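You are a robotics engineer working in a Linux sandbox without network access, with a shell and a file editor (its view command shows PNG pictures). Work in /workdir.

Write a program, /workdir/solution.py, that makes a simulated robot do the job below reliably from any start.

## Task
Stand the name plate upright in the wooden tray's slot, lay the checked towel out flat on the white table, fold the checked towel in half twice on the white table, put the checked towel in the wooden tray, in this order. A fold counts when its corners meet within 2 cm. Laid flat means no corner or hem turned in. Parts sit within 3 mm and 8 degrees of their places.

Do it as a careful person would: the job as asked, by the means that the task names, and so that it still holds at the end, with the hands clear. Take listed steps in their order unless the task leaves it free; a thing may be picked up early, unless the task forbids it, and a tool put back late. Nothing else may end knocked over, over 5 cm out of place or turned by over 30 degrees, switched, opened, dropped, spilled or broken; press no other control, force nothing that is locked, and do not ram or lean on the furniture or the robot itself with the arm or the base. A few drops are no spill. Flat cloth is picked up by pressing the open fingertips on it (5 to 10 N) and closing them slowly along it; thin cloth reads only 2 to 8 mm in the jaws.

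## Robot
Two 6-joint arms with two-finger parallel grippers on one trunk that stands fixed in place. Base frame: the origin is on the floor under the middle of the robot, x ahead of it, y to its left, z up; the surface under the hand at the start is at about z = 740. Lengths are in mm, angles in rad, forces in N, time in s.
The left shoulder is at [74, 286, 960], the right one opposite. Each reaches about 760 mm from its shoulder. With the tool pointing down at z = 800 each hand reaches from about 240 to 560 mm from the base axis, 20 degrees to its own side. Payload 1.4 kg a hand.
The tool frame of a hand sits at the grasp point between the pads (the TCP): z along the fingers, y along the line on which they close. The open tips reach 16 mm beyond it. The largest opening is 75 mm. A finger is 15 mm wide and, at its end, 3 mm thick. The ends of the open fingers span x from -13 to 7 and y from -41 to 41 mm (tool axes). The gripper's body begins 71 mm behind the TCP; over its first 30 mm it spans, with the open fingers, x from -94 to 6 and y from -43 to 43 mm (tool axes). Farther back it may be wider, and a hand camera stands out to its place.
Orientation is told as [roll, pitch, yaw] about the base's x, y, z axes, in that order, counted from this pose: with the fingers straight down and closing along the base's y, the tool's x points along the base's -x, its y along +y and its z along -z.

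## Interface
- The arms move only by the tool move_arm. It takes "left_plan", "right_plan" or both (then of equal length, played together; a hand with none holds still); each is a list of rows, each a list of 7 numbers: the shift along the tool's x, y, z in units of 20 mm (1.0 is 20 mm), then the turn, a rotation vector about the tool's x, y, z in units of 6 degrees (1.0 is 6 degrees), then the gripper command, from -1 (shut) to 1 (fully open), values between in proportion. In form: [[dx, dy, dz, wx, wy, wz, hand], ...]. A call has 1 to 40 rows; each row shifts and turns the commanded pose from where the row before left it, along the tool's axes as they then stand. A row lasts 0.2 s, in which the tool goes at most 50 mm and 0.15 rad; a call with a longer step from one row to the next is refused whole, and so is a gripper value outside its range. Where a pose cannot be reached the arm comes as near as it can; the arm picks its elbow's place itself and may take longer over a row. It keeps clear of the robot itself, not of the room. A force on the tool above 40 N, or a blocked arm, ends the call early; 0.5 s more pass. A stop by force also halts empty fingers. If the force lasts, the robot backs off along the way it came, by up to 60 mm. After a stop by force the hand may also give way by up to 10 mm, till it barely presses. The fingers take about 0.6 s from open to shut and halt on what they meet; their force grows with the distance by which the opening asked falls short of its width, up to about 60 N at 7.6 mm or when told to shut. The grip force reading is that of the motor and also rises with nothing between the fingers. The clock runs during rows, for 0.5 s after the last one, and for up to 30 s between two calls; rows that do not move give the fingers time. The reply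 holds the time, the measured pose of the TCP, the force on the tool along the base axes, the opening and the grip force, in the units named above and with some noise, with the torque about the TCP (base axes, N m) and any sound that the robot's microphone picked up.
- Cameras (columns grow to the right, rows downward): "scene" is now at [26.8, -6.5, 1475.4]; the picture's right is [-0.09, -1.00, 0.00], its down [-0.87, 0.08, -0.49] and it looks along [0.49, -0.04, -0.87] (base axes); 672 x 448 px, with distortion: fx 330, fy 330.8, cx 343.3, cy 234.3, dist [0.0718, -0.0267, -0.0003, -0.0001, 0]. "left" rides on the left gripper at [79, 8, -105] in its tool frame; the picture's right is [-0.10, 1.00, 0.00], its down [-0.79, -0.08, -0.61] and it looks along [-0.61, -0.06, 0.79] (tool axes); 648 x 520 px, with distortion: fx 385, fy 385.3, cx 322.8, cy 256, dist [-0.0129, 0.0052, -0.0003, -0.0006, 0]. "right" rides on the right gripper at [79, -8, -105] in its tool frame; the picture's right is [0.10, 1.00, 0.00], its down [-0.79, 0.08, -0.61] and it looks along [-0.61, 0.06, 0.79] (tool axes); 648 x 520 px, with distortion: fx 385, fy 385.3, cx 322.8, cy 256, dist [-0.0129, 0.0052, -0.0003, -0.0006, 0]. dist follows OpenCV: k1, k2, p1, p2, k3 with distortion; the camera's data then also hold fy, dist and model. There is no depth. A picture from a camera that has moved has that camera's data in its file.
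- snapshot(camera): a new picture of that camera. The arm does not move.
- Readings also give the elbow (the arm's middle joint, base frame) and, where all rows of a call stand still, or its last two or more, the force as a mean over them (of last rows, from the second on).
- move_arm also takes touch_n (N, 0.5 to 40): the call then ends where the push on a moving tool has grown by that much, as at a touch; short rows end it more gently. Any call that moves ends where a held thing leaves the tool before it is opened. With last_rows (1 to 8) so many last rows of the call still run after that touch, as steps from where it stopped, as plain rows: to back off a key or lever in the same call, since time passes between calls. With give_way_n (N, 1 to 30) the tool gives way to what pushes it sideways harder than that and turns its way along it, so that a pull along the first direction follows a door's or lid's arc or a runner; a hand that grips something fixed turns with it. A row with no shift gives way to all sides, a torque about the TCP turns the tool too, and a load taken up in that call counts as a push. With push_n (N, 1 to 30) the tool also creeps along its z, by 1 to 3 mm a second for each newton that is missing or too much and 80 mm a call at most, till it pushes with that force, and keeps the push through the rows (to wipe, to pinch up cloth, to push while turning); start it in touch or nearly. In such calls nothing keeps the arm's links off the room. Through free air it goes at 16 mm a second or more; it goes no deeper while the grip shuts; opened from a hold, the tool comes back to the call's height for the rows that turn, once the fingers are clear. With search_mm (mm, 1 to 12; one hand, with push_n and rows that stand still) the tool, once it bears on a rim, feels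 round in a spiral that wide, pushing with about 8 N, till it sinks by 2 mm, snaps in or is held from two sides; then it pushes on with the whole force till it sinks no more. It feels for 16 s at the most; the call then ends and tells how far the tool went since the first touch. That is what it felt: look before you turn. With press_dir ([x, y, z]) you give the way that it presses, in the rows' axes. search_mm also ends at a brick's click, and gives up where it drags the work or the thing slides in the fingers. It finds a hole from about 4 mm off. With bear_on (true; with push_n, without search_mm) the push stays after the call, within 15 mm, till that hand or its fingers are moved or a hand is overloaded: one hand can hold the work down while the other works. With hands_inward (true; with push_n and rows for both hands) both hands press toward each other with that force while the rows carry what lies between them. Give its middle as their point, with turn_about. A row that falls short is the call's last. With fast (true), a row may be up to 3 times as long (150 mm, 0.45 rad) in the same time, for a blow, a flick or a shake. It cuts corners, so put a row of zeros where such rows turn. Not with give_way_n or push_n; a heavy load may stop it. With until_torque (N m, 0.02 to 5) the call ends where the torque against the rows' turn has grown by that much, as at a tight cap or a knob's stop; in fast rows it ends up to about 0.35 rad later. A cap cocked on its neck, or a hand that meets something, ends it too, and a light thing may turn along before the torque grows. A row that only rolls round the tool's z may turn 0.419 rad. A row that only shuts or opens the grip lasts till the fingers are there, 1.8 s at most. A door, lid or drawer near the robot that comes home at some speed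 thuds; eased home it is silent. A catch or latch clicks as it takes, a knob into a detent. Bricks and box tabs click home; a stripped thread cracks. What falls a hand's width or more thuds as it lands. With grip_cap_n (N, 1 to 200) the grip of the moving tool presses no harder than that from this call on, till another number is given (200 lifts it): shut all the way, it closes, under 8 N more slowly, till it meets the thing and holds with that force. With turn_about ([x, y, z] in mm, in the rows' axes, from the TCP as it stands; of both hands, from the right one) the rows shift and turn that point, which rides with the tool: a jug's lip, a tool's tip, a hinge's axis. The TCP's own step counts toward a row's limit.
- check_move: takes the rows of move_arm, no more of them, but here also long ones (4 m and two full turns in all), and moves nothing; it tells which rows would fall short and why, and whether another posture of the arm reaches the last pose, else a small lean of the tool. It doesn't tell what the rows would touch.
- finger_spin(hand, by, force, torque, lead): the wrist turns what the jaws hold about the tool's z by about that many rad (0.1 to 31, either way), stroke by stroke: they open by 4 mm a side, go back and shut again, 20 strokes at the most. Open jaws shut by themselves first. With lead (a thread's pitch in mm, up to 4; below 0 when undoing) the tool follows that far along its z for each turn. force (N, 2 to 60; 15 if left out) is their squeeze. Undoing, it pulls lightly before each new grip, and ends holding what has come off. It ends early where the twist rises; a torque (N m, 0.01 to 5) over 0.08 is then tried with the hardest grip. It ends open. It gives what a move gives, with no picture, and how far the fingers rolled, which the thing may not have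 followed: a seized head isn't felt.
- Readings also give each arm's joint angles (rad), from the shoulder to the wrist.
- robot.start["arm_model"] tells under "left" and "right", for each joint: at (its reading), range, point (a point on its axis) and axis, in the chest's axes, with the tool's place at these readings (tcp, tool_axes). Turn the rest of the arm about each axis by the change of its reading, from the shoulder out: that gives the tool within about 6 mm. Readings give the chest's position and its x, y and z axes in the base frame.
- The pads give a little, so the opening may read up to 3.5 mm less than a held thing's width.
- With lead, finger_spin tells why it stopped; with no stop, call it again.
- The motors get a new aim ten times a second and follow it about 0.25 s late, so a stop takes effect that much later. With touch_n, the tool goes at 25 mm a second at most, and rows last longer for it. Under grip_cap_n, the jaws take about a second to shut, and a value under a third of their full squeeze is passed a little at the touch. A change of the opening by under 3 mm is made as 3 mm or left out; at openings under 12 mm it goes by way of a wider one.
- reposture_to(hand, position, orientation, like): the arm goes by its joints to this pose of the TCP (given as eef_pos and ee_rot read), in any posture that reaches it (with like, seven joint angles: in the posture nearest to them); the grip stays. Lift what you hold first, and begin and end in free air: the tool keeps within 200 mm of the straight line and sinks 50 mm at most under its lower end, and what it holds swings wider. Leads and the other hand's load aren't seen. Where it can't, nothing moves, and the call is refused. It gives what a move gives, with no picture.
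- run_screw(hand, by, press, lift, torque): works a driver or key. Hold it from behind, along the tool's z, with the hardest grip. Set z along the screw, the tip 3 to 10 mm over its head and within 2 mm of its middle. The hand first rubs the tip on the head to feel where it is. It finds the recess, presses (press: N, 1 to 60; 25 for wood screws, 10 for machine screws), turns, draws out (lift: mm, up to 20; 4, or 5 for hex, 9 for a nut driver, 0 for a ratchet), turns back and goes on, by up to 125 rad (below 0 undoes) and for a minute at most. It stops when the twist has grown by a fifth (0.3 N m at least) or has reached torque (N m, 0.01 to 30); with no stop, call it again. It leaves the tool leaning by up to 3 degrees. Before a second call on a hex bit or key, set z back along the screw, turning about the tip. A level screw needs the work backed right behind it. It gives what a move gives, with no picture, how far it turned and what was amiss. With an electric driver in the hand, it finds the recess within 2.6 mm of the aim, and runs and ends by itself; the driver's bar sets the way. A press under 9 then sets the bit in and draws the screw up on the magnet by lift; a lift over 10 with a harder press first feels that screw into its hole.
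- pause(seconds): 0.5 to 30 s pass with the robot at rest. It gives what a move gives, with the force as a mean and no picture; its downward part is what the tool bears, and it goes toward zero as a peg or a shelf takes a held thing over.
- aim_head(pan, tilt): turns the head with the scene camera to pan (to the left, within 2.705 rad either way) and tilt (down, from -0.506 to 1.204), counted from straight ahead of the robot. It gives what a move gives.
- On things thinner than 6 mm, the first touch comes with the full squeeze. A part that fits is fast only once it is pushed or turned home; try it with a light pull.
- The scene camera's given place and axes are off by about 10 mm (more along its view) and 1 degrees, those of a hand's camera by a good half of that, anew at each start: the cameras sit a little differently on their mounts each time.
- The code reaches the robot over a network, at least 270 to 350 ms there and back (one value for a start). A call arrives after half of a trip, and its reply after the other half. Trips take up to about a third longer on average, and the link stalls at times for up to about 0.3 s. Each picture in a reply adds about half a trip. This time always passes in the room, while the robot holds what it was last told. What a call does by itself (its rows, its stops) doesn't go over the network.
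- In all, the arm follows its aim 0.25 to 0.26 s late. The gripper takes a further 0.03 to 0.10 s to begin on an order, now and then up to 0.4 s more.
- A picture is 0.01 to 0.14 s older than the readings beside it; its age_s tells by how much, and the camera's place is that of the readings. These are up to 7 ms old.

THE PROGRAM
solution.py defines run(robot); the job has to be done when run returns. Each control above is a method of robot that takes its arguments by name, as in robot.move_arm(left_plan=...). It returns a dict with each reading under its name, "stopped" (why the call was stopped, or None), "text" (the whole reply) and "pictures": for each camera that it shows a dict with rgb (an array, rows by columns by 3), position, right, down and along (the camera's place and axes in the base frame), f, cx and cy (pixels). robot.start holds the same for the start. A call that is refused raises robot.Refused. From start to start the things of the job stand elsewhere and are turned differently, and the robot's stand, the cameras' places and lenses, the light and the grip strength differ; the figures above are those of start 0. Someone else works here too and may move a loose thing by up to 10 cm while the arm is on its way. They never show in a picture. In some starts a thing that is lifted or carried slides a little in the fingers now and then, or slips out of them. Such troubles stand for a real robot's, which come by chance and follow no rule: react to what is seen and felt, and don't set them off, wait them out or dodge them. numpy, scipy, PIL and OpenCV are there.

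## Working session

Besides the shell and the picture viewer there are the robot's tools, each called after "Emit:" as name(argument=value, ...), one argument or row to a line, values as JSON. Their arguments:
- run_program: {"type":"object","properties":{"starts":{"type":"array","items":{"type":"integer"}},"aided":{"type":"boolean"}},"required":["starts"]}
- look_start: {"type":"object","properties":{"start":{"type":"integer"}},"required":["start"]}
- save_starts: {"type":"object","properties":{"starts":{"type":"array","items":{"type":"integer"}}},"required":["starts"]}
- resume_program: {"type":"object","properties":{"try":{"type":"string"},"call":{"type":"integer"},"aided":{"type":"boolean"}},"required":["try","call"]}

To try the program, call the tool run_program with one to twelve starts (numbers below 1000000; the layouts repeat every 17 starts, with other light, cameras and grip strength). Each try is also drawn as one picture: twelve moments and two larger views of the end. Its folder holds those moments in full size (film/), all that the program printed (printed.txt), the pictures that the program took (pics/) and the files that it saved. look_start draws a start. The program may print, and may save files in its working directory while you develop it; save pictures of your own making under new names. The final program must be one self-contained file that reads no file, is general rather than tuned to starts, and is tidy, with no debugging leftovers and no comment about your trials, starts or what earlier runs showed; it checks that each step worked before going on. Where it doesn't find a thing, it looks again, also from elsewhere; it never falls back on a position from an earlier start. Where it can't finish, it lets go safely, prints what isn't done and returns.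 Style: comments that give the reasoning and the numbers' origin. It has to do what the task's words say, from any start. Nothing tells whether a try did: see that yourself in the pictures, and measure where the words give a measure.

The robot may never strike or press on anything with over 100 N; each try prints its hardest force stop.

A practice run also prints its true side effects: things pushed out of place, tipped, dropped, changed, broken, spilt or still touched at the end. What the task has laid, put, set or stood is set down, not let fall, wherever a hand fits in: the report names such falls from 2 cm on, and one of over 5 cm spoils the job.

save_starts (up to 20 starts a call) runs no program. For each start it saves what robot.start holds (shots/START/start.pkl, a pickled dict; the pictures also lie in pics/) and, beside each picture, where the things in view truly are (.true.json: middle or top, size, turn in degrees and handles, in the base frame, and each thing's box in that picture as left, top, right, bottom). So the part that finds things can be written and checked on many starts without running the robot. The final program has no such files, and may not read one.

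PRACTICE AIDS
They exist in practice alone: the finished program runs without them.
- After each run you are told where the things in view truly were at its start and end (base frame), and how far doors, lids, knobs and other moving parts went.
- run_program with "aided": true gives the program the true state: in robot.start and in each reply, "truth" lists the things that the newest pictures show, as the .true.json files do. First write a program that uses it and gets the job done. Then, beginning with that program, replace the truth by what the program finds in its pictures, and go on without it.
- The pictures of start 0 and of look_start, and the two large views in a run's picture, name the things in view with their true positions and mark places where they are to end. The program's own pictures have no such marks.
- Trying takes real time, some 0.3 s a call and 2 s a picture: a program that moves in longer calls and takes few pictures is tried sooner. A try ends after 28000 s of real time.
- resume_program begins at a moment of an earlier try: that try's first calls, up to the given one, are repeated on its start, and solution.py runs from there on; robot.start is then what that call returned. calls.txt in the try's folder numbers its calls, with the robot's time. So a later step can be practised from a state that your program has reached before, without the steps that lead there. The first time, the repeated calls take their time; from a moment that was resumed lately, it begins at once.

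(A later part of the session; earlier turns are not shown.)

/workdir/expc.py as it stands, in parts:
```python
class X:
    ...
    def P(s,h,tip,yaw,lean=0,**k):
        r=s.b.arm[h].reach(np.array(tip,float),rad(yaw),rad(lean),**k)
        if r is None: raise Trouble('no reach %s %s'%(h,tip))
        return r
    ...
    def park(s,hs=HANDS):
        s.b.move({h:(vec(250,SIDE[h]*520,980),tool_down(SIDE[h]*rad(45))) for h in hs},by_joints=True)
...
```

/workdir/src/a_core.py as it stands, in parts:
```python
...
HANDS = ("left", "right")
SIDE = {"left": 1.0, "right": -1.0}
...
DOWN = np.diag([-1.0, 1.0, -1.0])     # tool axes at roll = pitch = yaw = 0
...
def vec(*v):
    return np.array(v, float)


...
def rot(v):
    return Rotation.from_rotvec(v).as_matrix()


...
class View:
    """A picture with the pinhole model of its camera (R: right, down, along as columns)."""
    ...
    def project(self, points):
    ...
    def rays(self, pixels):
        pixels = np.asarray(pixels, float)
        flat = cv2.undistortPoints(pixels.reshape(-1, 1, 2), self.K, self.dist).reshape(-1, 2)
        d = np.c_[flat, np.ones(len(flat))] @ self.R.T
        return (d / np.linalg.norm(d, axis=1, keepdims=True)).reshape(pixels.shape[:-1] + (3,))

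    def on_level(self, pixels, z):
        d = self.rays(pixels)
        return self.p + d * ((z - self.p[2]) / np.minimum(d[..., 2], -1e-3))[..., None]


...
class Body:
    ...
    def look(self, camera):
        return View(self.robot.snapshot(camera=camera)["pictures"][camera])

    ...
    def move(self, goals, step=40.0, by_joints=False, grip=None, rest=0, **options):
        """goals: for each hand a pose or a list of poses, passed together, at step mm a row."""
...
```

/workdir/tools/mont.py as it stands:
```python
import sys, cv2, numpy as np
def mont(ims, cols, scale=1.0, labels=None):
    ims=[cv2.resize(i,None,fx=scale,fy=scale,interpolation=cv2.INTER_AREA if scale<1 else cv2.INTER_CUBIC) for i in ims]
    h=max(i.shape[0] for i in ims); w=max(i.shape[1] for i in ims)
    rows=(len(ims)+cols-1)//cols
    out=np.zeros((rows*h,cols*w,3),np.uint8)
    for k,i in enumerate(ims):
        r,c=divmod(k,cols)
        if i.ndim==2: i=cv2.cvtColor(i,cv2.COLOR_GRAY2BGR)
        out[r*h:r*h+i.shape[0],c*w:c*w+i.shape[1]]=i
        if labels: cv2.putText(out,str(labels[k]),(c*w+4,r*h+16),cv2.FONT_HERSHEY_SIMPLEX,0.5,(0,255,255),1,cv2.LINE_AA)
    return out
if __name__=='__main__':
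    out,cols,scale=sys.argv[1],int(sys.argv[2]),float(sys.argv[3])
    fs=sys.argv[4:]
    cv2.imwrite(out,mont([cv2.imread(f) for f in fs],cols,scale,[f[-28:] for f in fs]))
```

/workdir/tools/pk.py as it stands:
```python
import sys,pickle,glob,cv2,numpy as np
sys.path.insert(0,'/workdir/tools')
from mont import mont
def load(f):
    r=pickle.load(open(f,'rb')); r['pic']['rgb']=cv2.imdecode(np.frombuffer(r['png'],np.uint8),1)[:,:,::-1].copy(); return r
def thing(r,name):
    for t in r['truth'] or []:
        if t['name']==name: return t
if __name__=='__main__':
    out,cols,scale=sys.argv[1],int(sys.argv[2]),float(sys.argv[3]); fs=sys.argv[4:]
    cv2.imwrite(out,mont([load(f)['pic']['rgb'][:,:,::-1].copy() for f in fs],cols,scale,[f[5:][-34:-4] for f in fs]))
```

Emit:
resume_program(
  try="runs/007_start0",
  call=19,
  aided=true,
)

```text
start 0: the program ran to its end; ended at 107 s after 30 calls; force stops 0; side effects: none; picture: runs/008_start0/film.png
truly, at the start (base frame, mm): name plate middle [210.0, -448.0, 768.0], turned -102.0 degrees; checked towel middle [447.0, 238.0, 759.0], its own corners [[408.0, 245.0, 741.0], [339.0, 164.0, 770.0], [445.0, 144.0, 741.0], [608.0, 287.0, 741.0]], 30% lying open; white table top [480.0, -55.0, 740.0], turned -90.0 degrees; linen tray top [470.0, -420.0, 746.0], turned -90.0 degrees; wooden tray middle [461.0, -420.0, 755.0], turned -90.0 degrees
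truly, at the end (base frame, mm): name plate middle [210.0, -448.0, 768.0], turned -102.0 degrees; checked towel middle [378.0, 57.0, 743.0], its own corners [[323.0, -134.0, 754.0], [526.0, -156.0, 754.0], [509.0, 247.0, 741.0], [305.0, 197.0, 767.0]], 75% lying open; white table top [480.0, -55.0, 740.0], turned -90.0 degrees; linen tray top [470.0, -420.0, 746.0], turned -90.0 degrees; wooden tray middle [461.0, -420.0, 755.0], turned -90.0 degrees
, 799.0], [554.0, 212.0, 794.0], [625.0, 210.0, 1075.0]], 0.1, 1094.0)
#18 t89.9 l n3 p[ 586.2  224.6 1032.1] r[ -0.5 -45.3 -31.6] F[ 5.  -0.1  1.4] w1.9 g60 r n3 p[ 587.9 -129.1 1027.1] r[  0.9 -45.   30.2] F[-4.   1.1 -0.8] w1.9 g60   real 2.6
   towel ([[615.0, -109.0, 1032.0], [572.0, -167.0, 745.0], [518.0, 223.0, 744.0], [607.0, 210.0, 1016.0]], 0.14, 1032.0)
#19 t91.7 l n5 p[508.9 225.3 939.2] r[ -1.7 -35.3 -30.9] F[ 4.4 -1.9  1. ] w1.9 g60 r n5 p[ 509.3 -125.5  938.5] r[  1.5 -35.1  30.5] F[5.2 3.9 0.5] w1.9 g60   real 3.1
   towel ([[536.0, -107.0, 938.0], [561.0, -169.0, 754.0], [518.0, 235.0, 741.0], [527.0, 212.0, 918.0]], 0.31, 938.0)
#20 t93.8 l n6 p[413.1 224.5 853.4] r[ -1.8 -25.6 -30.9] F[ 2.8 -2.9 -0.1] w1.9 g60 r n6 p[ 414.7 -123.8  850.8] r[  1.9 -26.1  29.9] F[ 0.5  2.6 -0.1] w1.9 g60   real 4.0
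   towel ([[443.0, -107.0, 846.0], [560.0, -169.0, 754.0], [529.0, 247.0, 741.0], [429.0, 213.0, 829.0]], 0.54, 851.0)
#21 t95.4 l n4 p[349.2 223.  797.6] r[ -1.6 -17.  -30.8] F[ 1.3 -2.9  0.3] w1.9 g60 r n4 p[ 350.5 -122.   796.5] r[  2.1 -17.1  29.5] F[1.3 3.7 0.6] w1.9 g60   real 4.1
   towel ([[379.0, -107.0, 787.0], [560.0, -169.0, 754.0], [529.0, 247.0, 741.0], [362.0, 214.0, 770.0]], 0.7, 794.0)
#22 t97.1 l n3 p[299.7 223.3 770.3] r[ -1.9 -12.  -30.5] F[-2.1 -1.3  1.2] w1.9 g60 r n3 p[ 303.4 -119.8  771.9] r[  2.6 -12.4  29.3] F[0.5 3.2 0.4] w1.9 g60   real 3.9
   towel ([[332.0, -105.0, 760.0], [532.0, -158.0, 754.0], [517.0, 249.0, 741.0], [312.0, 216.0, 744.0]], 0.74, 770.0)
#23 snap scene
   towel ([[332.0, -105.0, 760.0], [532.0, -158.0, 754.0], [517.0, 249.0, 741.0], [312.0, 216.0, 744.0]], 0.74, 770.0)
#24 t98.8 l n2 p[299.5 222.8 760.8] r[ -1.8 -12.5 -30.5] F[-1.1 -2.7  8.1] w1.9 g61 r n2 p[ 299.6 -119.9  760.5] r[  2.3 -12.6  29.2] F[0.4 1.8 2.7] w1.9 g60   real 3.2
#25 t100.9 l n4 p[300.2 227.6 759.2] r[ -0.3 -11.9 -29.9] F[-0.6 -0.9  6.2] w30.0 g1 r n4 p[ 297.  -124.4  758.8] r[  1.5 -11.8  29.5] F[0.6 1.6 3.2] w29.6 g0   real 4.8
#26 t102.5 l n4 p[288.  236.4 810.8] r[  0.7  -8.8 -30.1] F[ 0.1 -1.  -0.5] w30.0 g0 r n4 p[ 285.3 -138.2  809.3] r[-0.3 -8.4 29.8] F[ 0.8  0.  -1.6] w30.0 g0   real 3.3
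#27 snap left
#28 snap right
#29 t106.8 l n12 p[247.9 518.2 984.5] r[ 1.  -1.2 44.6] F[-0.4 -1.4 -0.9] w30.0 g0 r n12 p[ 247.1 -520.9  983.4] r[ -1.8  -0.1 -45. ] F[-0.7  1.  -2. ] w30.0 g0   real 1.9
#30 snap scene
   towel ([[323.0, -134.0, 754.0], [526.0, -156.0, 754.0], [509.0, 247.0, 741.0], [305.0, 197.0, 767.0]], 0.75, 768.0)
```

```bash
cd /workdir; D=$(ls -d runs/* | tail -1); python3 tools/pk.py tmp/a.png 3 0.8 $D/s*.pkl
```

```text
(no output)
```

View /workdir/tmp/a.png

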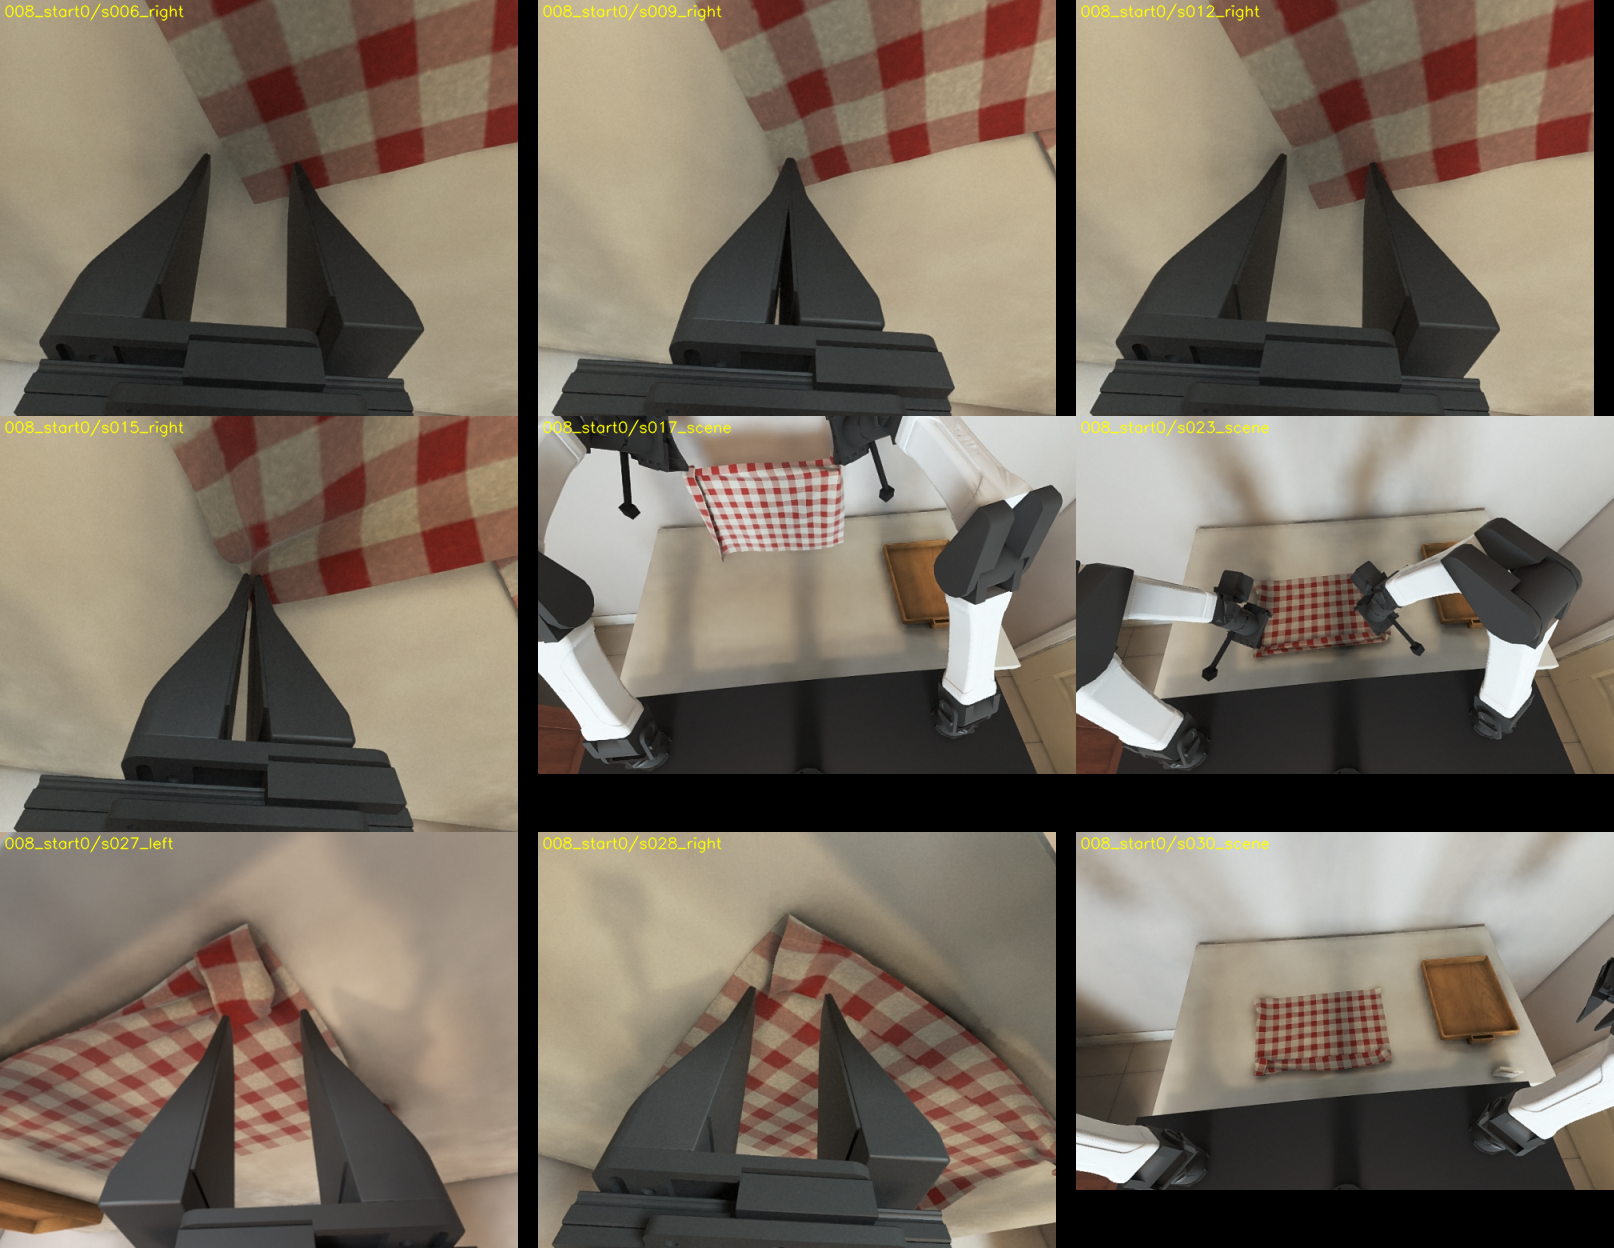

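```bash
cd /workdir; D=runs/008_start0; head -22 $D/printed.txt | cut -c1-220; cat > tools/top.py <<'E'
import sys; sys.path.insert(0,'/workdir/tools'); sys.path.insert(0,'/workdir/src')
from pk import *
from a_core import View
def top(f,x=(150,750),y=(-300,480),res=1.0,z=741):
    r=load(f); v=View(r['pic'])
    X,Y=np.meshgrid(np.arange(x[1],x[0],-res),np.arange(y[1],y[0],-res),indexing='ij')
    uv=v.project(np.stack([X,Y,X*0+z],-1)).astype(np.float32)
    im=cv2.remap(v.rgb[:,:,::-1].copy(),uv[...,0],uv[...,1],cv2.INTER_CUBIC)
    t=thing(r,'checked towel') if r['truth'] else None
    if t:
        for k,c in enumerate(t['own_corners']):
            q=v.on_level(v.project(np.array(c)),z)
            cv2.circle(im,(int((y[1]-q[1])/res),int((x[1]-q[0])/res)),3,(255,0,0),-1)
    return im
if __name__=='__main__':
    out,cols,res=sys.argv[1],int(sys.argv[2]),float(sys.argv[3]); fs=sys.argv[4:]
    cv2.imwrite(out,mont([top(f,res=res) for f in fs],cols,1.0,[f[5:][-34:-4] for f in fs]))
E
python3 tools/top.py tmp/a.png 1 0.7 $D/s030_scene.pkl
```

```text
#1 t55.5 r n2 p[ 288.8 -184.5  764.2] r[  0.3 -10.8  44.9] F[0.1 1.2 1.4] w1.5 g60   real 2.3
#2 t57.5 r n4 p[ 284.3 -191.3  762.2] r[-0.5 -8.8 45.1] F[ 0.3 -0.2  0.2] w30.0 g0   real 4.6
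#3 t59.1 r n4 p[ 282.4 -192.   820.5] r[-0.3 -8.3 45.1] F[ 0.  -0.8 -1.5] w30.0 g0   real 2.9
   towel ([[477.0, -13.0, 741.0], [218.0, -156.0, 741.0], [479.0, 164.0, 741.0], [303.0, 272.0, 762.0]], 0.53, 787.0)
#4 t61.7 r n8 p[451.  -16.3 798.6] r[-1.1 -5.3  0.1] F[-5.7 -4.1 -0.2] w36.1 g0   real 4.7
#5 t64.5 r n10 p[452.3 -14.9 759.1] r[-0.9 -5.5  0.3] F[ 3.1  1.9 10.8] w35.7 g0   real 5.8
#6 snap right
#7 t69.6 r n14 p[455.5  -9.2 758.3] r[ 0.6 -6.6  0. ] F[1.  1.3 9.6] w0.0 g46   real 9.6
#8 t71.2 r n4 p[448.4 -16.9 780.9] r[-1.3 -4.4  0.1] F[-0.7  0.1 -0.9] w0.0 g45   real 3.7
#9 snap right
#10 t72.8 r n1 p[449.  -15.9 793.1] r[-1.4 -4.8  0.2] F[ 0.9  0.5 -1.2] w36.1 g0   real 2.1
#11 t75.6 r n10 p[450.5 -14.5 758.6] r[-0.8 -5.5  0.4] F[ 0.5  0.2 12.3] w35.7 g0   real 4.8
#12 snap right
#13 t80.0 r n14 p[453.6  -8.2 758.4] r[ 0.5 -6.4  0.2] F[-2.9  0.3  9.8] w2.3 g60   real 8.3
#14 t81.8 r n5 p[446.  -14.  780.9] r[-1.1 -4.2  0.3] F[-1.8 -0.4 -1.6] w1.9 g60   real 3.5
#15 snap right
#16 t87.8 l n23 p[ 602.   225.6 1086.2] r[  0.5 -54.  -32.1] F[-1.7 -0.8 -1.5] w1.9 g60 r n23 p[ 605.2 -128.2 1083. ] r[ -0.4 -54.   31.1] F[-2.5  1.  -1.5] w1.9 g60   real 11.3
#17 snap scene
   towel ([[631.0, -109.0, 1094.0], [613.0, -164.0, 799.0], [554.0, 212.0, 794.0], [625.0, 210.0, 1075.0]], 0.1, 1094.0)
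#18 t89.9 l n3 p[ 586.2  224.6 1032.1] r[ -0.5 -45.3 -31.6] F[ 5.  -0.1  1.4] w1.9 g60 r n3 p[ 587.9 -129.1 1027.1] r[  0.9 -45.   30.2] F[-4.   1.1 -0.8] w1.9 g60   real 2.6
   towel ([[615.0, -109.0, 1032.0], [572.0, -167.0, 745.0], [518.0, 223.0, 744.0], [607.0, 210.0, 1016.0]], 0.14, 1032.0)
#19 t91.7 l n5 p[508.9 225.3 939.2] r[ -1.7 -35.3 -30.9] F[ 4.4 -1.9  1. ] w1.9 g60 r n5 p[ 509.3 -125.5  938.5] r[  1.5 -35.1  30.5] F[5.2 3.9 0.5] w1.9 g60   real 3.1
```

View /workdir/tmp/a.png

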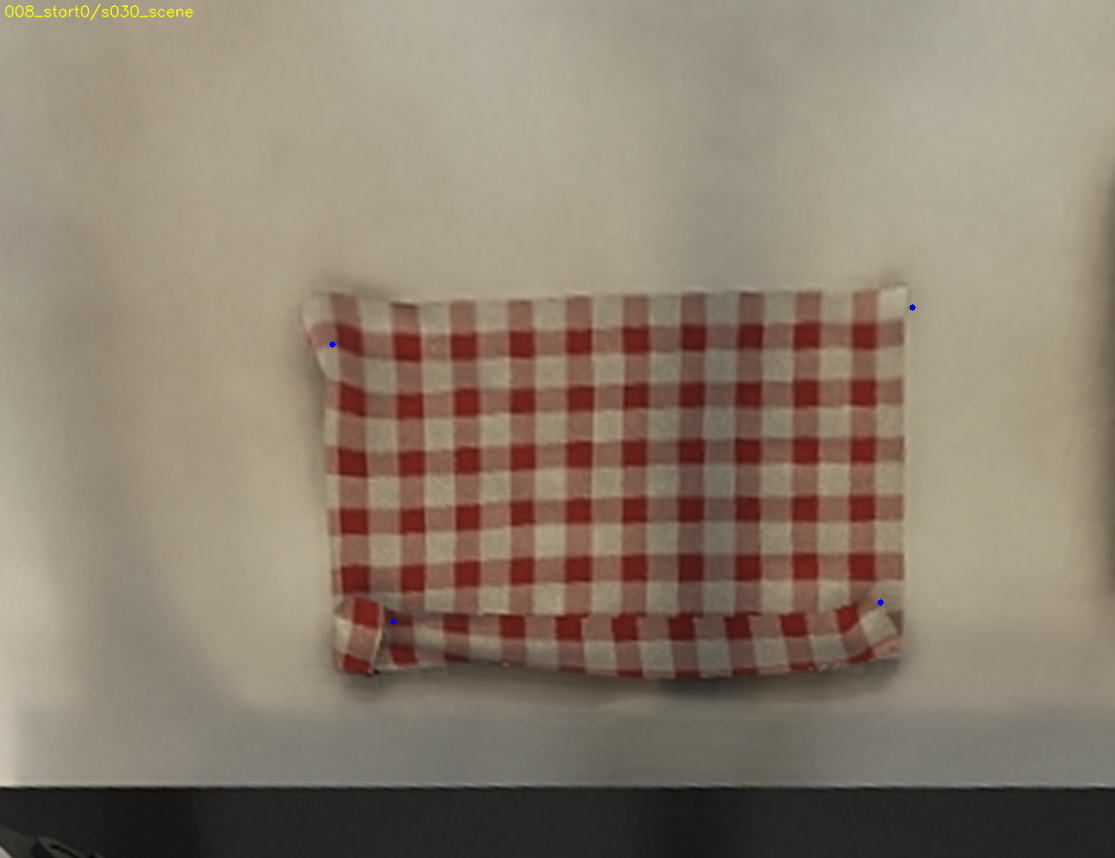

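```bash
cd /workdir
tail -2 runs/008_start0/calls.txt; cat > exp.py <<'E'
def run(robot):
    x=X(robot); b=x.b
    for h in HANDS:
        s=SIDE[h]
        for (px,py,z,yaw,lean) in [(430,150,800,0,0),(430,150,800,-45,0),(430,150,800,-90,0),(430,150,800,45,0),(430,150,800,80,0),(430,150,800,0,20),(450,-50,800,-45,10),(450,-50,800,0,20),(360,100,800,-30,0),(500,100,800,-20,15),(430,150,770,0,0),(430,150,870,0,0)]:
            p,R=x.P(h,(px,30+s*(py-30),z-16),s*yaw,lean,on_table=True)
            b.move({h:(p,R)},by_joints=True,grip=1.0,rest=1)
            b.look(h)
        x.park([h])
E
cat src/a_core.py src/dev.py expc.py exp.py > solution.py
```

```text
48 106.8 s move_arm
49 107.2 s snapshot
```

Emit:
resume_program(
  try="runs/008_start0",
  call=48,
  aided=true,
)

```text
start 0: the program ran to its end; ended at 188 s after 50 calls; force stops 0; side effects: none; picture: runs/009_start0/film.png
truly, at the start (base frame, mm): name plate middle [210.0, -448.0, 768.0], turned -102.0 degrees; checked towel middle [447.0, 238.0, 759.0], its own corners [[408.0, 245.0, 741.0], [339.0, 164.0, 770.0], [445.0, 144.0, 741.0], [608.0, 287.0, 741.0]], 30% lying open; white table top [480.0, -55.0, 740.0], turned -90.0 degrees; linen tray top [470.0, -420.0, 746.0], turned -90.0 degrees; wooden tray middle [461.0, -420.0, 755.0], turned -90.0 degrees
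truly, at the end (base frame, mm): name plate middle [210.0, -448.0, 768.0], turned -102.0 degrees; checked towel middle [378.0, 57.0, 743.0], its own corners [[323.0, -134.0, 754.0], [526.0, -156.0, 754.0], [509.0, 247.0, 741.0], [305.0, 197.0, 767.0]], 75% lying open; white table top [480.0, -55.0, 740.0], turned -90.0 degrees; linen tray top [470.0, -420.0, 746.0], turned -90.0 degrees; wooden tray middle [461.0, -420.0, 755.0], turned -90.0 degrees
.9 g0   real 1.2
#6 snap left
#7 t121.2 l n18 p[431.4 151.8 799.7] r[ 0.3  0.4 44.9] F[-0.8 -0.4  1. ] w74.9 g0   real 2.2
#8 snap left
#9 t123.8 l n6 p[431.3 151.1 799. ] r[ 0.8  0.1 79.9] F[ 3.6 -1.  -0.5] w74.9 g0   real 1.0
#10 snap left
#11 t127.5 l n12 p[426.7 151.9 798.2] r[ -0.3 -19.2   0.9] F[ 1.2 -0.1 -0.1] w74.9 g0   real 1.6
#12 snap left
#13 t130.3 l n7 p[450.2 -44.6 803. ] r[ -0.2 -14.1 -44.3] F[-1.6  0.1  0.8] w74.9 g0   real 1.3
#14 snap left
#15 t133.1 l n7 p[447.9 -46.2 795.6] r[  0.3 -19.2   0.2] F[ 1.1 -1.1  0.5] w74.9 g0   real 1.1
#16 snap left
#17 t135.7 l n6 p[361.6 100.2 799.5] r[ -0.1   0.4 -29.4] F[ 0.1  0.1 -0.2] w74.9 g0   real 1.1
#18 snap left
#19 t138.0 l n5 p[496.4 103.7 799.5] r[ -0.3 -14.6 -19.8] F[-3.3  2.4  0.2] w74.9 g0   real 1.0
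#20 snap left
#21 t140.4 l n5 p[432.2 151.7 768. ] r[0.2 0.3 0.1] F[ 1.5 -1.  -1.3] w74.9 g0   real 1.0
#22 snap left
#23 t142.6 l n4 p[431.2 151.7 866.3] r[0.3 0.6 0.2] F[-1.  -0.2 -0.6] w74.9 g0   real 0.9
#24 snap left
#25 t146.6 l n13 p[254.  522.  979.2] r[ 0.3 -0.1 45.4] F[ 1.7  0.6 -0.1] w74.9 g0   real 2.0
#26 t150.8 r n17 p[430.8 -89.7 805.5] r[-0.2 -0.6  0.3] F[-1.7 -0.8 -0.1] w74.9 g0   real 2.1
#27 snap right
#28 t153.6 r n7 p[432.1 -91.7 804.7] r[-0.4 -0.5 44.3] F[0.4 0.1 0.4] w74.9 g0   real 1.3
#29 snap right
#30 t156.3 r n7 p[431.  -92.9 801.8] r[-0.3  0.2 89.5] F[ 2.5  0.4 -1.1] w74.9 g0   real 1.2
#31 snap right
#32 t161.3 r n18 p[431.  -89.2 801.1] r[  0.   -0.4 -44.1] F[ 1.   1.  -0.4] w74.9 g0   real 2.2
#33 snap right
#34 t163.9 r n6 p[430.9 -89.2 801.9] r[  0.2  -0.3 -79.7] F[0.1 0.8 1.8] w74.9 g0   real 1.1
#35 snap right
#36 t167.7 r n12 p[425.5 -91.7 800.2] r[ -0.2 -19.8  -0.1] F[1.1 1.  0.2] w74.9 g0   real 1.7
#37 snap right
#38 t170.4 r n7 p[448.9 103.8 803.8] r[ -0.7 -26.4  44.6] F[-2.4 -2.5  0.5] w74.9 g0   real 1.2
#39 snap right
#40 t173.2 r n7 p[445.1 109.8 803.1] r[  0.  -30.7   0.1] F[-1.6 -2.2  0. ] w74.9 g0   real 1.2
#41 snap right
#42 t176.0 r n7 p[361.7 -41.7 800.3] r[-0.6 -0.3 29.9] F[2.6 1.9 0.2] w74.9 g0   real 1.2
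#43 snap right
#44 t178.4 r n5 p[496.2 -41.2 802.8] r[ -0.1 -15.3  20.3] F[-2.1 -0.8  0.5] w74.9 g0   real 1.0
#45 snap right
#46 t180.7 r n5 p[431.2 -89.7 770.3] r[-0.4 -0.2  0.3] F[-2.2 -1.4  0.7] w74.9 g0   real 1.0
#47 snap right
#48 t182.9 r n4 p[429.9 -91.1 869. ] r[-0.5  0.   0.2] F[-0.9  0.  -1.3] w74.9 g0   real 0.9
#49 snap right
#50 t187.5 r n16 p[ 253.4 -522.3  982.2] r[  0.   -0.7 -45. ] F[ 2.7 -3.   1.8] w74.9 g0   real 1.9
```

```bash
cd /workdir; D=$(ls -d runs/* | tail -1); python3 tools/pk.py tmp/a.png 6 0.42 $D/s*.pkl
```

```text
(no output)
```

View /workdir/tmp/a.png

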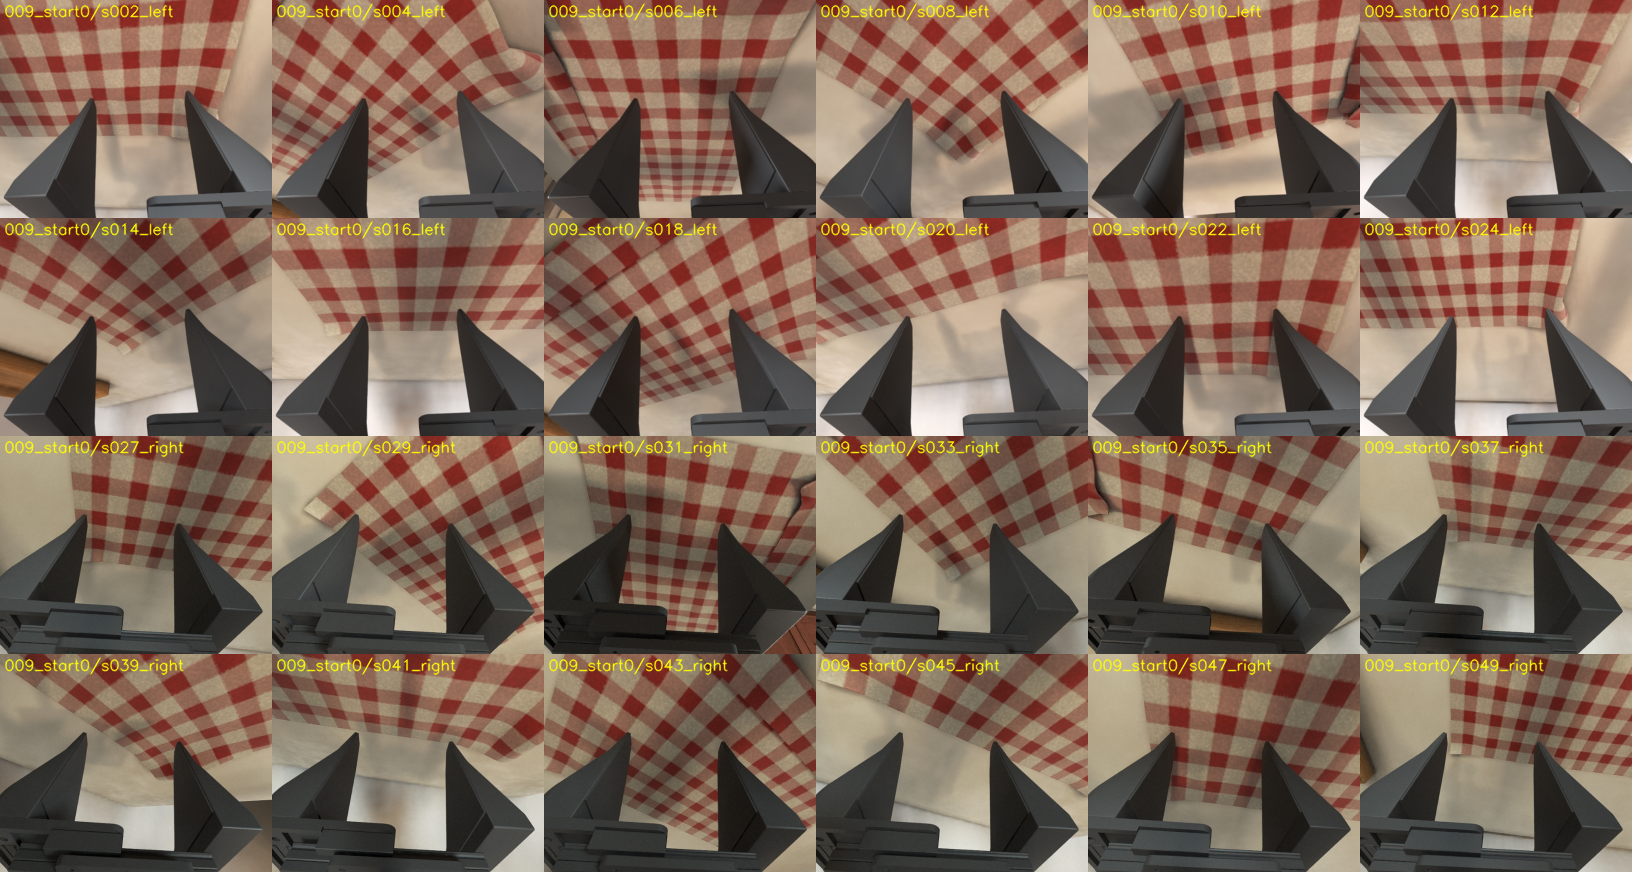

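```bash
cd /workdir; cat > tools/tips.py <<'E'
import sys; sys.path.insert(0,'/workdir/tools'); sys.path.insert(0,'/workdir/src')
from pk import *
from a_core import *
np.set_printoptions(precision=1,suppress=True,linewidth=200)
ims=[];out=[]
for i in range(17):
    d=pickle.load(open(f'/workdir/shots/{i}/start.pkl','rb'))
    for h in HANDS:
        v=View(d['pictures'][h]); R=Rotation.from_euler('xyz',d[h+'_ee_rot']).as_matrix()@DOWN; p=np.array(d[h+'_eef_pos'])
        for s in(-1,1):
            uv=v.project(p+R@vec(0,s*39,16)); u,w=uv.astype(int)
            c=v.rgb[w-45:w+45,u-45:u+45,::-1].copy(); c=cv2.resize(c,None,fx=1.5,fy=1.5); cv2.circle(c,(68,68),2,(0,255,0),-1); ims.append(c)
cv2.imwrite('/workdir/tmp/a.png',mont(ims,12))
E
python3 tools/tips.py; python3 - <<'E'
import sys; sys.path.insert(0,'/workdir/tools')
from pk import *
a=load('/workdir/runs/009_start0/s045_right.pkl')['pic']['rgb'][:,:,::-1]
cv2.imwrite('/workdir/tmp/b.png',cv2.resize(a[160:520],None,fx=2,fy=2,interpolation=cv2.INTER_CUBIC))
E
```

```text
(no output)
```

View /workdir/tmp/a.png

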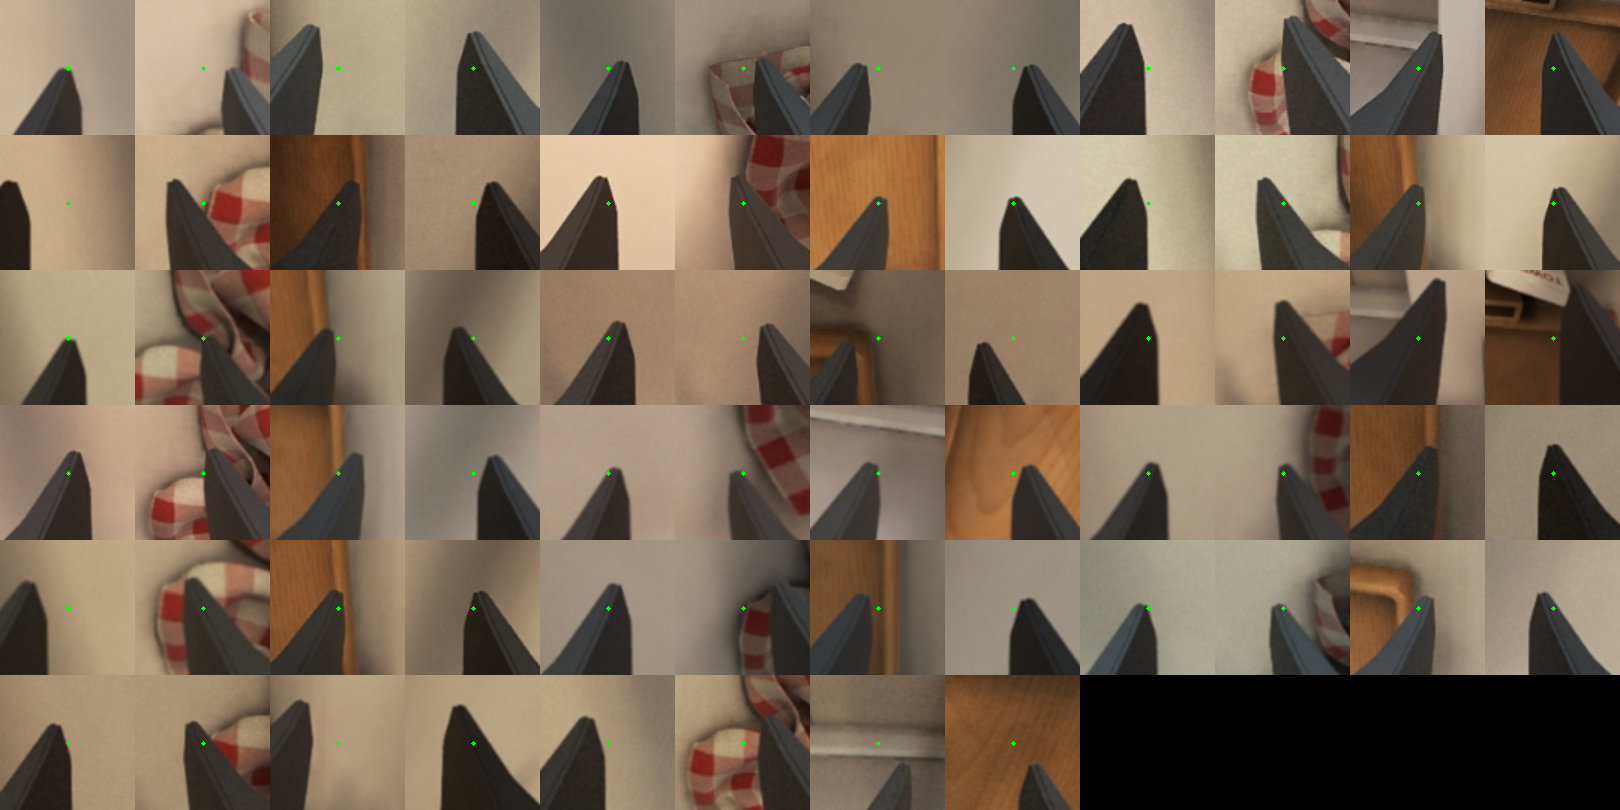

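View /workdir/tmp/b.png

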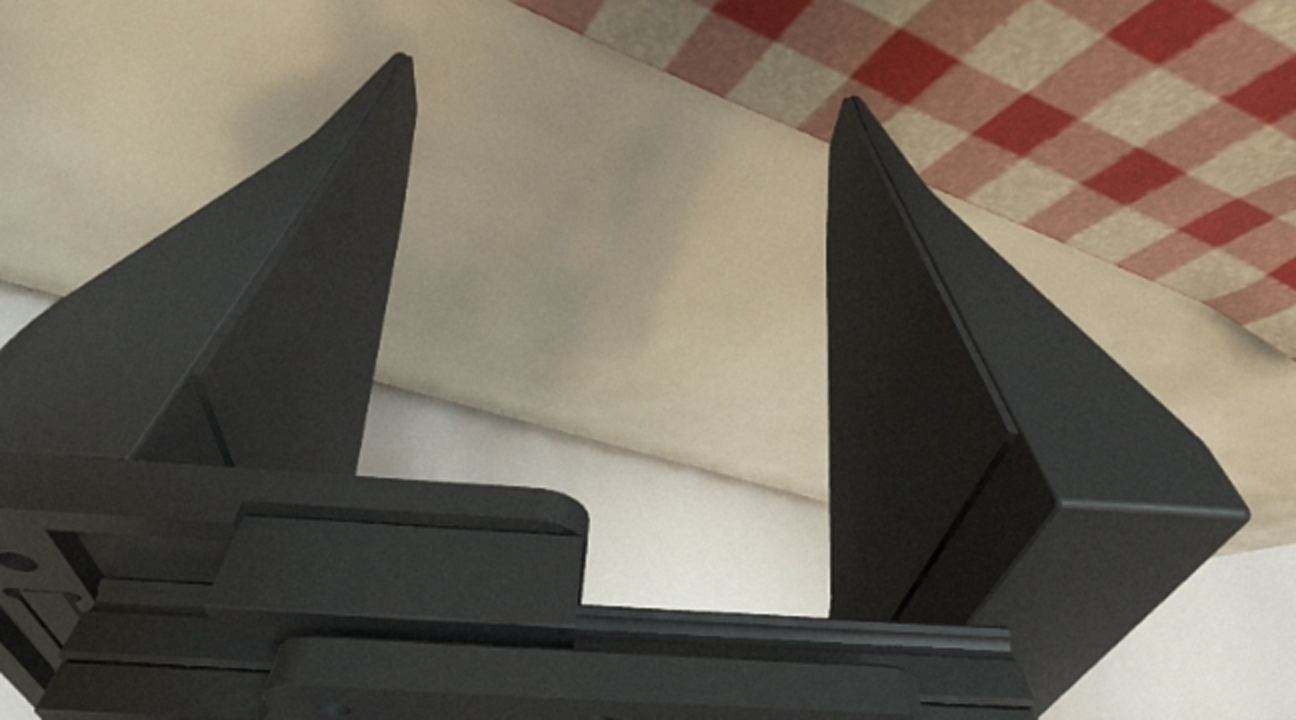

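```bash
cd /workdir; cat > tools/reg.py <<'E'
import sys; sys.path.insert(0,'/workdir/tools'); sys.path.insert(0,'/workdir/src')
from pk import *
from a_core import *
import copy
np.set_printoptions(precision=1,suppress=True,linewidth=200)
def tips(v,p,R,w):
    out=[]
    g=cv2.GaussianBlur(v.rgb[:,:,0].astype(np.float32),(0,0),0.8)
    for s in(-1,1):
        u,r=v.project(p+R@vec(6,s*(w/2+1.2),16)).astype(int)
        win=g[r-50:r+60,u-55:u+55]
        lo,hi=np.percentile(win,4),np.percentile(win[:30],50)
        lab,n=ndimage.label(win<(lo+hi)/2)
        k=np.bincount(lab[-1][lab[-1]>0]).argmax()
        ys,xs=np.nonzero(lab==k); m=ys<=ys.min()+2
        out.append((xs[m].mean()+u-55,ys.min()+r-50-0.0))
    return np.array(out)
def mount(v,p,R,w):
    uv=tips(v,p,R,w); P=np.array([p+R@vec(6,s*(w/2+1.2),16) for s in(-1,1)])
    f=lambda d:(v.project(P-R@d)-uv).ravel()
    r=optimize.least_squares(f,np.zeros(3)); return r.x,r.fun
def state(r,h):
    return np.array(r[h+'_eef_pos']),Rotation.from_euler('xyz',r[h+'_ee_rot']).as_matrix()@DOWN
def red(rgb):
    f=cv2.GaussianBlur(rgb.astype(np.float32),(0,0),0.7)+4
    return np.log(f[...,0]/f[...,1])
if __name__=='__main__':
    A=[]
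    for i in range(17):
        d=pickle.load(open(f'/workdir/shots/{i}/start.pkl','rb'))
        for h in HANDS:
            v=View(d['pictures'][h]); m,res=mount(v,*state(d,h),d[h+'_grip_width']); A.append(m)
            if i<3: print(i,h,m,res)
    print(np.median(A,0),np.std(A,0))
    s=load('/workdir/runs/008_start0/s030_scene.pkl'); sv=View(s['pic'])
    g=cv2.GaussianBlur(sv.rgb.astype(np.float32).mean(2),(0,0),0.6)
    # table corners and the far right towel corner read from the picture
    P=np.array([[775,480,740],[775,-590,740],[185,-590,740.]]); 
    uv=np.array([[331,310],[1125,260],[1327,687]])/2.2-0.27
    P=np.vstack([P,[[526,-156,754]],[[615,-307.5,770],[615,-532.5,770],[325,-532.5,770]]]); uv=np.vstack([uv,[[0,0]],np.array([[950,352],[1131,339],[1220,546]])/2.2-0.27])
    keep=[0,1,2,4,5,6]
    def mv(v,x,c):
        w=copy.copy(v); Q=rot(x[:3]); w.R=Q@v.R; w.p=c+Q@(v.p-c)+x[3:]; return w
    r=optimize.least_squares(lambda x:np.r_[(mv(sv,x,sv.p).project(P[keep])-uv[keep]).ravel(),x[:3]/0.02,x[3:]/12],np.zeros(6),x_scale=[.01]*3+[5]*3)
    print('scene',np.degrees(r.x[:3]),r.x[3:],r.fun); sv=mv(sv,r.x,sv.p)
    SR=red(sv.rgb)
    for h in HANDS:
        r0=load('/workdir/runs/009_start0/s0%s_%s.pkl'%({'left':'20','right':'45'}[h],h))
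        m,res=mount(View(r0['pic']),*state(r0['state'],h),74.9); print(h,m,res)
        for f in sorted(glob.glob(f'/workdir/runs/009_start0/s*_{h}.pkl')):
            r=load(f); v=View(r['pic']); p,R=state(r['state'],h); v.p=v.p+R@m
            HR=cv2.GaussianBlur(red(v.rgb),(0,0),3); dark=ndimage.binary_dilation((v.rgb[:,:,0]<85),iterations=8)
            ys,xs=np.mgrid[10:400:6,10:640:6]; ok=~dark[ys,xs]; px=np.c_[xs[ok],ys[ok]].astype(float)
            G=v.on_level(px,741); ok=(G[:,0]>345)&(G[:,0]<550)&(G[:,1]>-175)&(G[:,1]<215); px=px[ok]; val=HR[px[:,1].astype(int),px[:,0].astype(int)]; val=(val-val.mean())/val.std()
            rc=v.rays(px)@v.R
            def res(x):
                w=mv(v,x,p); d=rc@w.R.T; G=w.p+d*((741.5-w.p[2])/d[:,2])[:,None]; q=sv.project(G)
                a=ndimage.map_coordinates(SR,[q[:,1],q[:,0]],order=1); return (a-a.mean())/a.std()-val
            best=None
            for dx in(-12,0,12):
                for dy in(-12,0,12):
                    o=optimize.least_squares(res,[0,0,0,dx,dy,0],x_scale=[.01]*3+[2]*3,diff_step=None,max_nfev=25)
                    if best is None or o.cost<best.cost: best=o
            x=best.x
            print(f[-14:-4],p,np.degrees(r['state'][h+'_ee_rot']),'rot base',np.degrees(x[:3]),'tool',np.degrees(R.T@x[:3]),'dp',x[3:],'rms %.2f'%np.sqrt(np.mean(best.fun**2)))
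E
python3 tools/reg.py
```

```text
0 left [-9.2 -5.3 14.1] [ -1.3 -15.5   1.3  15. ]
0 right [-20.5  10.   18.1] [ -1.5  16.5   1.6 -17.2]
1 left [-1.2 -6.2  6.4] [-0.3 -3.2  0.3  3.1]
1 right [-5.2  2.3 15.8] [ 0.1 -0.8 -0.1  0.8]
2 left [-16.8  -1.5   7.1] [ -1.4 -15.9   1.3  15.3]
2 right [ 1.2 -1.8 -9.3] [-0.1  1.   0.1 -1. ]
[-3.7  0.2  6.8] [ 9.1  6.3 13.5]
scene [0.1 0.3 0.3] [ -4.1 -10.4  -9.5] [-0.2  0.3  0.   0.6 -1.4 -0.8 -0.2 -0.1  0.1 -0.6  1.9  0.9  0.1  0.3  0.2 -0.3 -0.9 -0.8]
left [-1.2 -3.5 12.6] [ 0.1  0.6 -0.  -0.6]
/s002_left [430.8 154.5 803.6] [ 0.   0.4 -0.1] rot base [-2.3 -0.6  5. ] tool [ 2.3 -0.6 -5. ] dp [-2.2 -1.1  1.1] rms 0.21
/s004_left [432.2 153.1 801.9] [ -0.4   0.3 -44. ] rot base [-1.7 -0.2  5.3] tool [ 1.1 -1.3 -5.3] dp [-4.8 -0.9  1.3] rms 0.27
/s006_left [431.6 153.1 798. ] [ -0.7   0.1 -88.9] rot base [-1.1  0.2  5.4] tool [ 0.2 -1.2 -5.4] dp [-6.2  0.7  1.5] rms 0.30
/s008_left [431.4 151.8 799.7] [ 0.3  0.4 44.9] rot base [-2.3 -0.1  4.9] tool [ 1.7  1.5 -4.8] dp [-0.3 -1.1  3.2] rms 0.19
/s010_left [431.3 151.1 799. ] [ 0.8  0.1 79.9] rot base [-2.6  0.1  4.9] tool [ 0.4  2.6 -4.9] dp [0.6 1.4 3.4] rms 0.21
/s012_left [426.7 151.9 798.2] [ -0.3 -19.2   0.9] rot base [-3.5 -0.6  4.2] tool [ 1.9 -0.6 -5.1] dp [-4.3 -0.7  2.4] rms 0.25
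/s014_left [450.2 -44.6 803. ] [ -0.2 -14.1 -44.3] rot base [-1.9  1.2  4.4] tool [ 1.1 -0.5 -4.8] dp [-4.5  1.1 -0.1] rms 0.23
/s016_left [447.9 -46.2 795.6] [  0.3 -19.2   0.2] rot base [-2.9  0.6  4.3] tool [ 1.3  0.6 -5. ] dp [-2.4  1.1 -0.8] rms 0.22
/s018_left [361.6 100.2 799.5] [ -0.1   0.4 -29.4] rot base [-1.8 -0.   4.8] tool [ 1.6 -0.9 -4.8] dp [-4.7 -2.5  0.3] rms 0.25
/s020_left [496.4 103.7 799.5] [ -0.3 -14.6 -19.8] rot base [-3.1  0.9  4. ] tool [ 2.1 -0.2 -4.7] dp [-4.1 -1.3  1.8] rms 0.24
/s022_left [432.2 151.7 768. ] [0.2 0.3 0.1] rot base [-2.2 -0.7  4.8] tool [ 2.2 -0.7 -4.8] dp [-2.2 -2.2  1.2] rms 0.26
/s024_left [431.2 151.7 866.3] [0.3 0.6 0.2] rot base [-2.1 -0.4  4.9] tool [ 2.1 -0.4 -4.9] dp [-2.4 -2.4  1.3] rms 0.15
right [-8.6  4.5  5.6] [-0.1  1.2  0.1 -1.3]
s027_right [430.8 -89.7 805.5] [-0.2 -0.6  0.3] rot base [-2.2 -0.4  3.4] tool [ 2.2 -0.4 -3.4] dp [ 0.  -2.2  1. ] rms 0.20
s029_right [432.1 -91.7 804.7] [-0.4 -0.5 44.3] rot base [-2.6 -0.9  3.4] tool [ 2.5  1.2 -3.4] dp [ 2.4 -2.3  1.8] rms 0.22
s031_right [431.  -92.9 801.8] [-0.3  0.2 89.5] rot base [-2.3 -1.6  3.4] tool [ 1.7  2.3 -3.4] dp [ 3.4 -0.8  2. ] rms 0.24
s033_right [431.  -89.2 801.1] [  0.   -0.4 -44.1] rot base [-1.5 -0.2  3.7] tool [ 0.9 -1.2 -3.7] dp [-2.5 -0.8  0.4] rms 0.19
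s035_right [430.9 -89.2 801.9] [  0.2  -0.3 -79.7] rot base [-1.4 -0.7  3.6] tool [-0.4 -1.5 -3.6] dp [-3.6 -0.   0.1] rms 0.20
s037_right [425.5 -91.7 800.2] [ -0.2 -19.8  -0.1] rot base [-3.1 -0.6  2.4] tool [ 2.1 -0.6 -3.3] dp [-1.3 -3.1  1.6] rms 0.23
s039_right [448.9 103.8 803.8] [ -0.7 -26.4  44.6] rot base [-3.3 -1.5  2.7] tool [ 1.9  1.2 -3.9] dp [ 0.6 -4.9 -1.3] rms 0.23
s041_right [445.1 109.8 803.1] [  0.  -30.7   0.1] rot base [-3.9 -0.6  2. ] tool [ 2.3 -0.6 -3.7] dp [-1.4 -3.7 -1.6] rms 0.24
s043_right [361.7 -41.7 800.3] [-0.6 -0.3 29.9] rot base [-2.5 -1.1  3.5] tool [ 2.7  0.2 -3.5] dp [ 1.4 -1.7  0.1] rms 0.21
s045_right [496.2 -41.2 802.8] [ -0.1 -15.3  20.3] rot base [-3.  -0.8  3. ] tool [ 2.2  0.3 -3.7] dp [-1.4 -1.1  0.9] rms 0.23
s047_right [431.2 -89.7 770.3] [-0.4 -0.2  0.3] rot base [-2.3 -0.6  3.6] tool [ 2.3 -0.6 -3.6] dp [-0.3 -1.6  0.4] rms 0.23
s049_right [429.9 -91.1 869. ] [-0.5  0.   0.2] rot base [-2.4 -0.7  3.5] tool [ 2.5 -0.8 -3.5] dp [-1.  -0.8  0.4] rms 0.15
```

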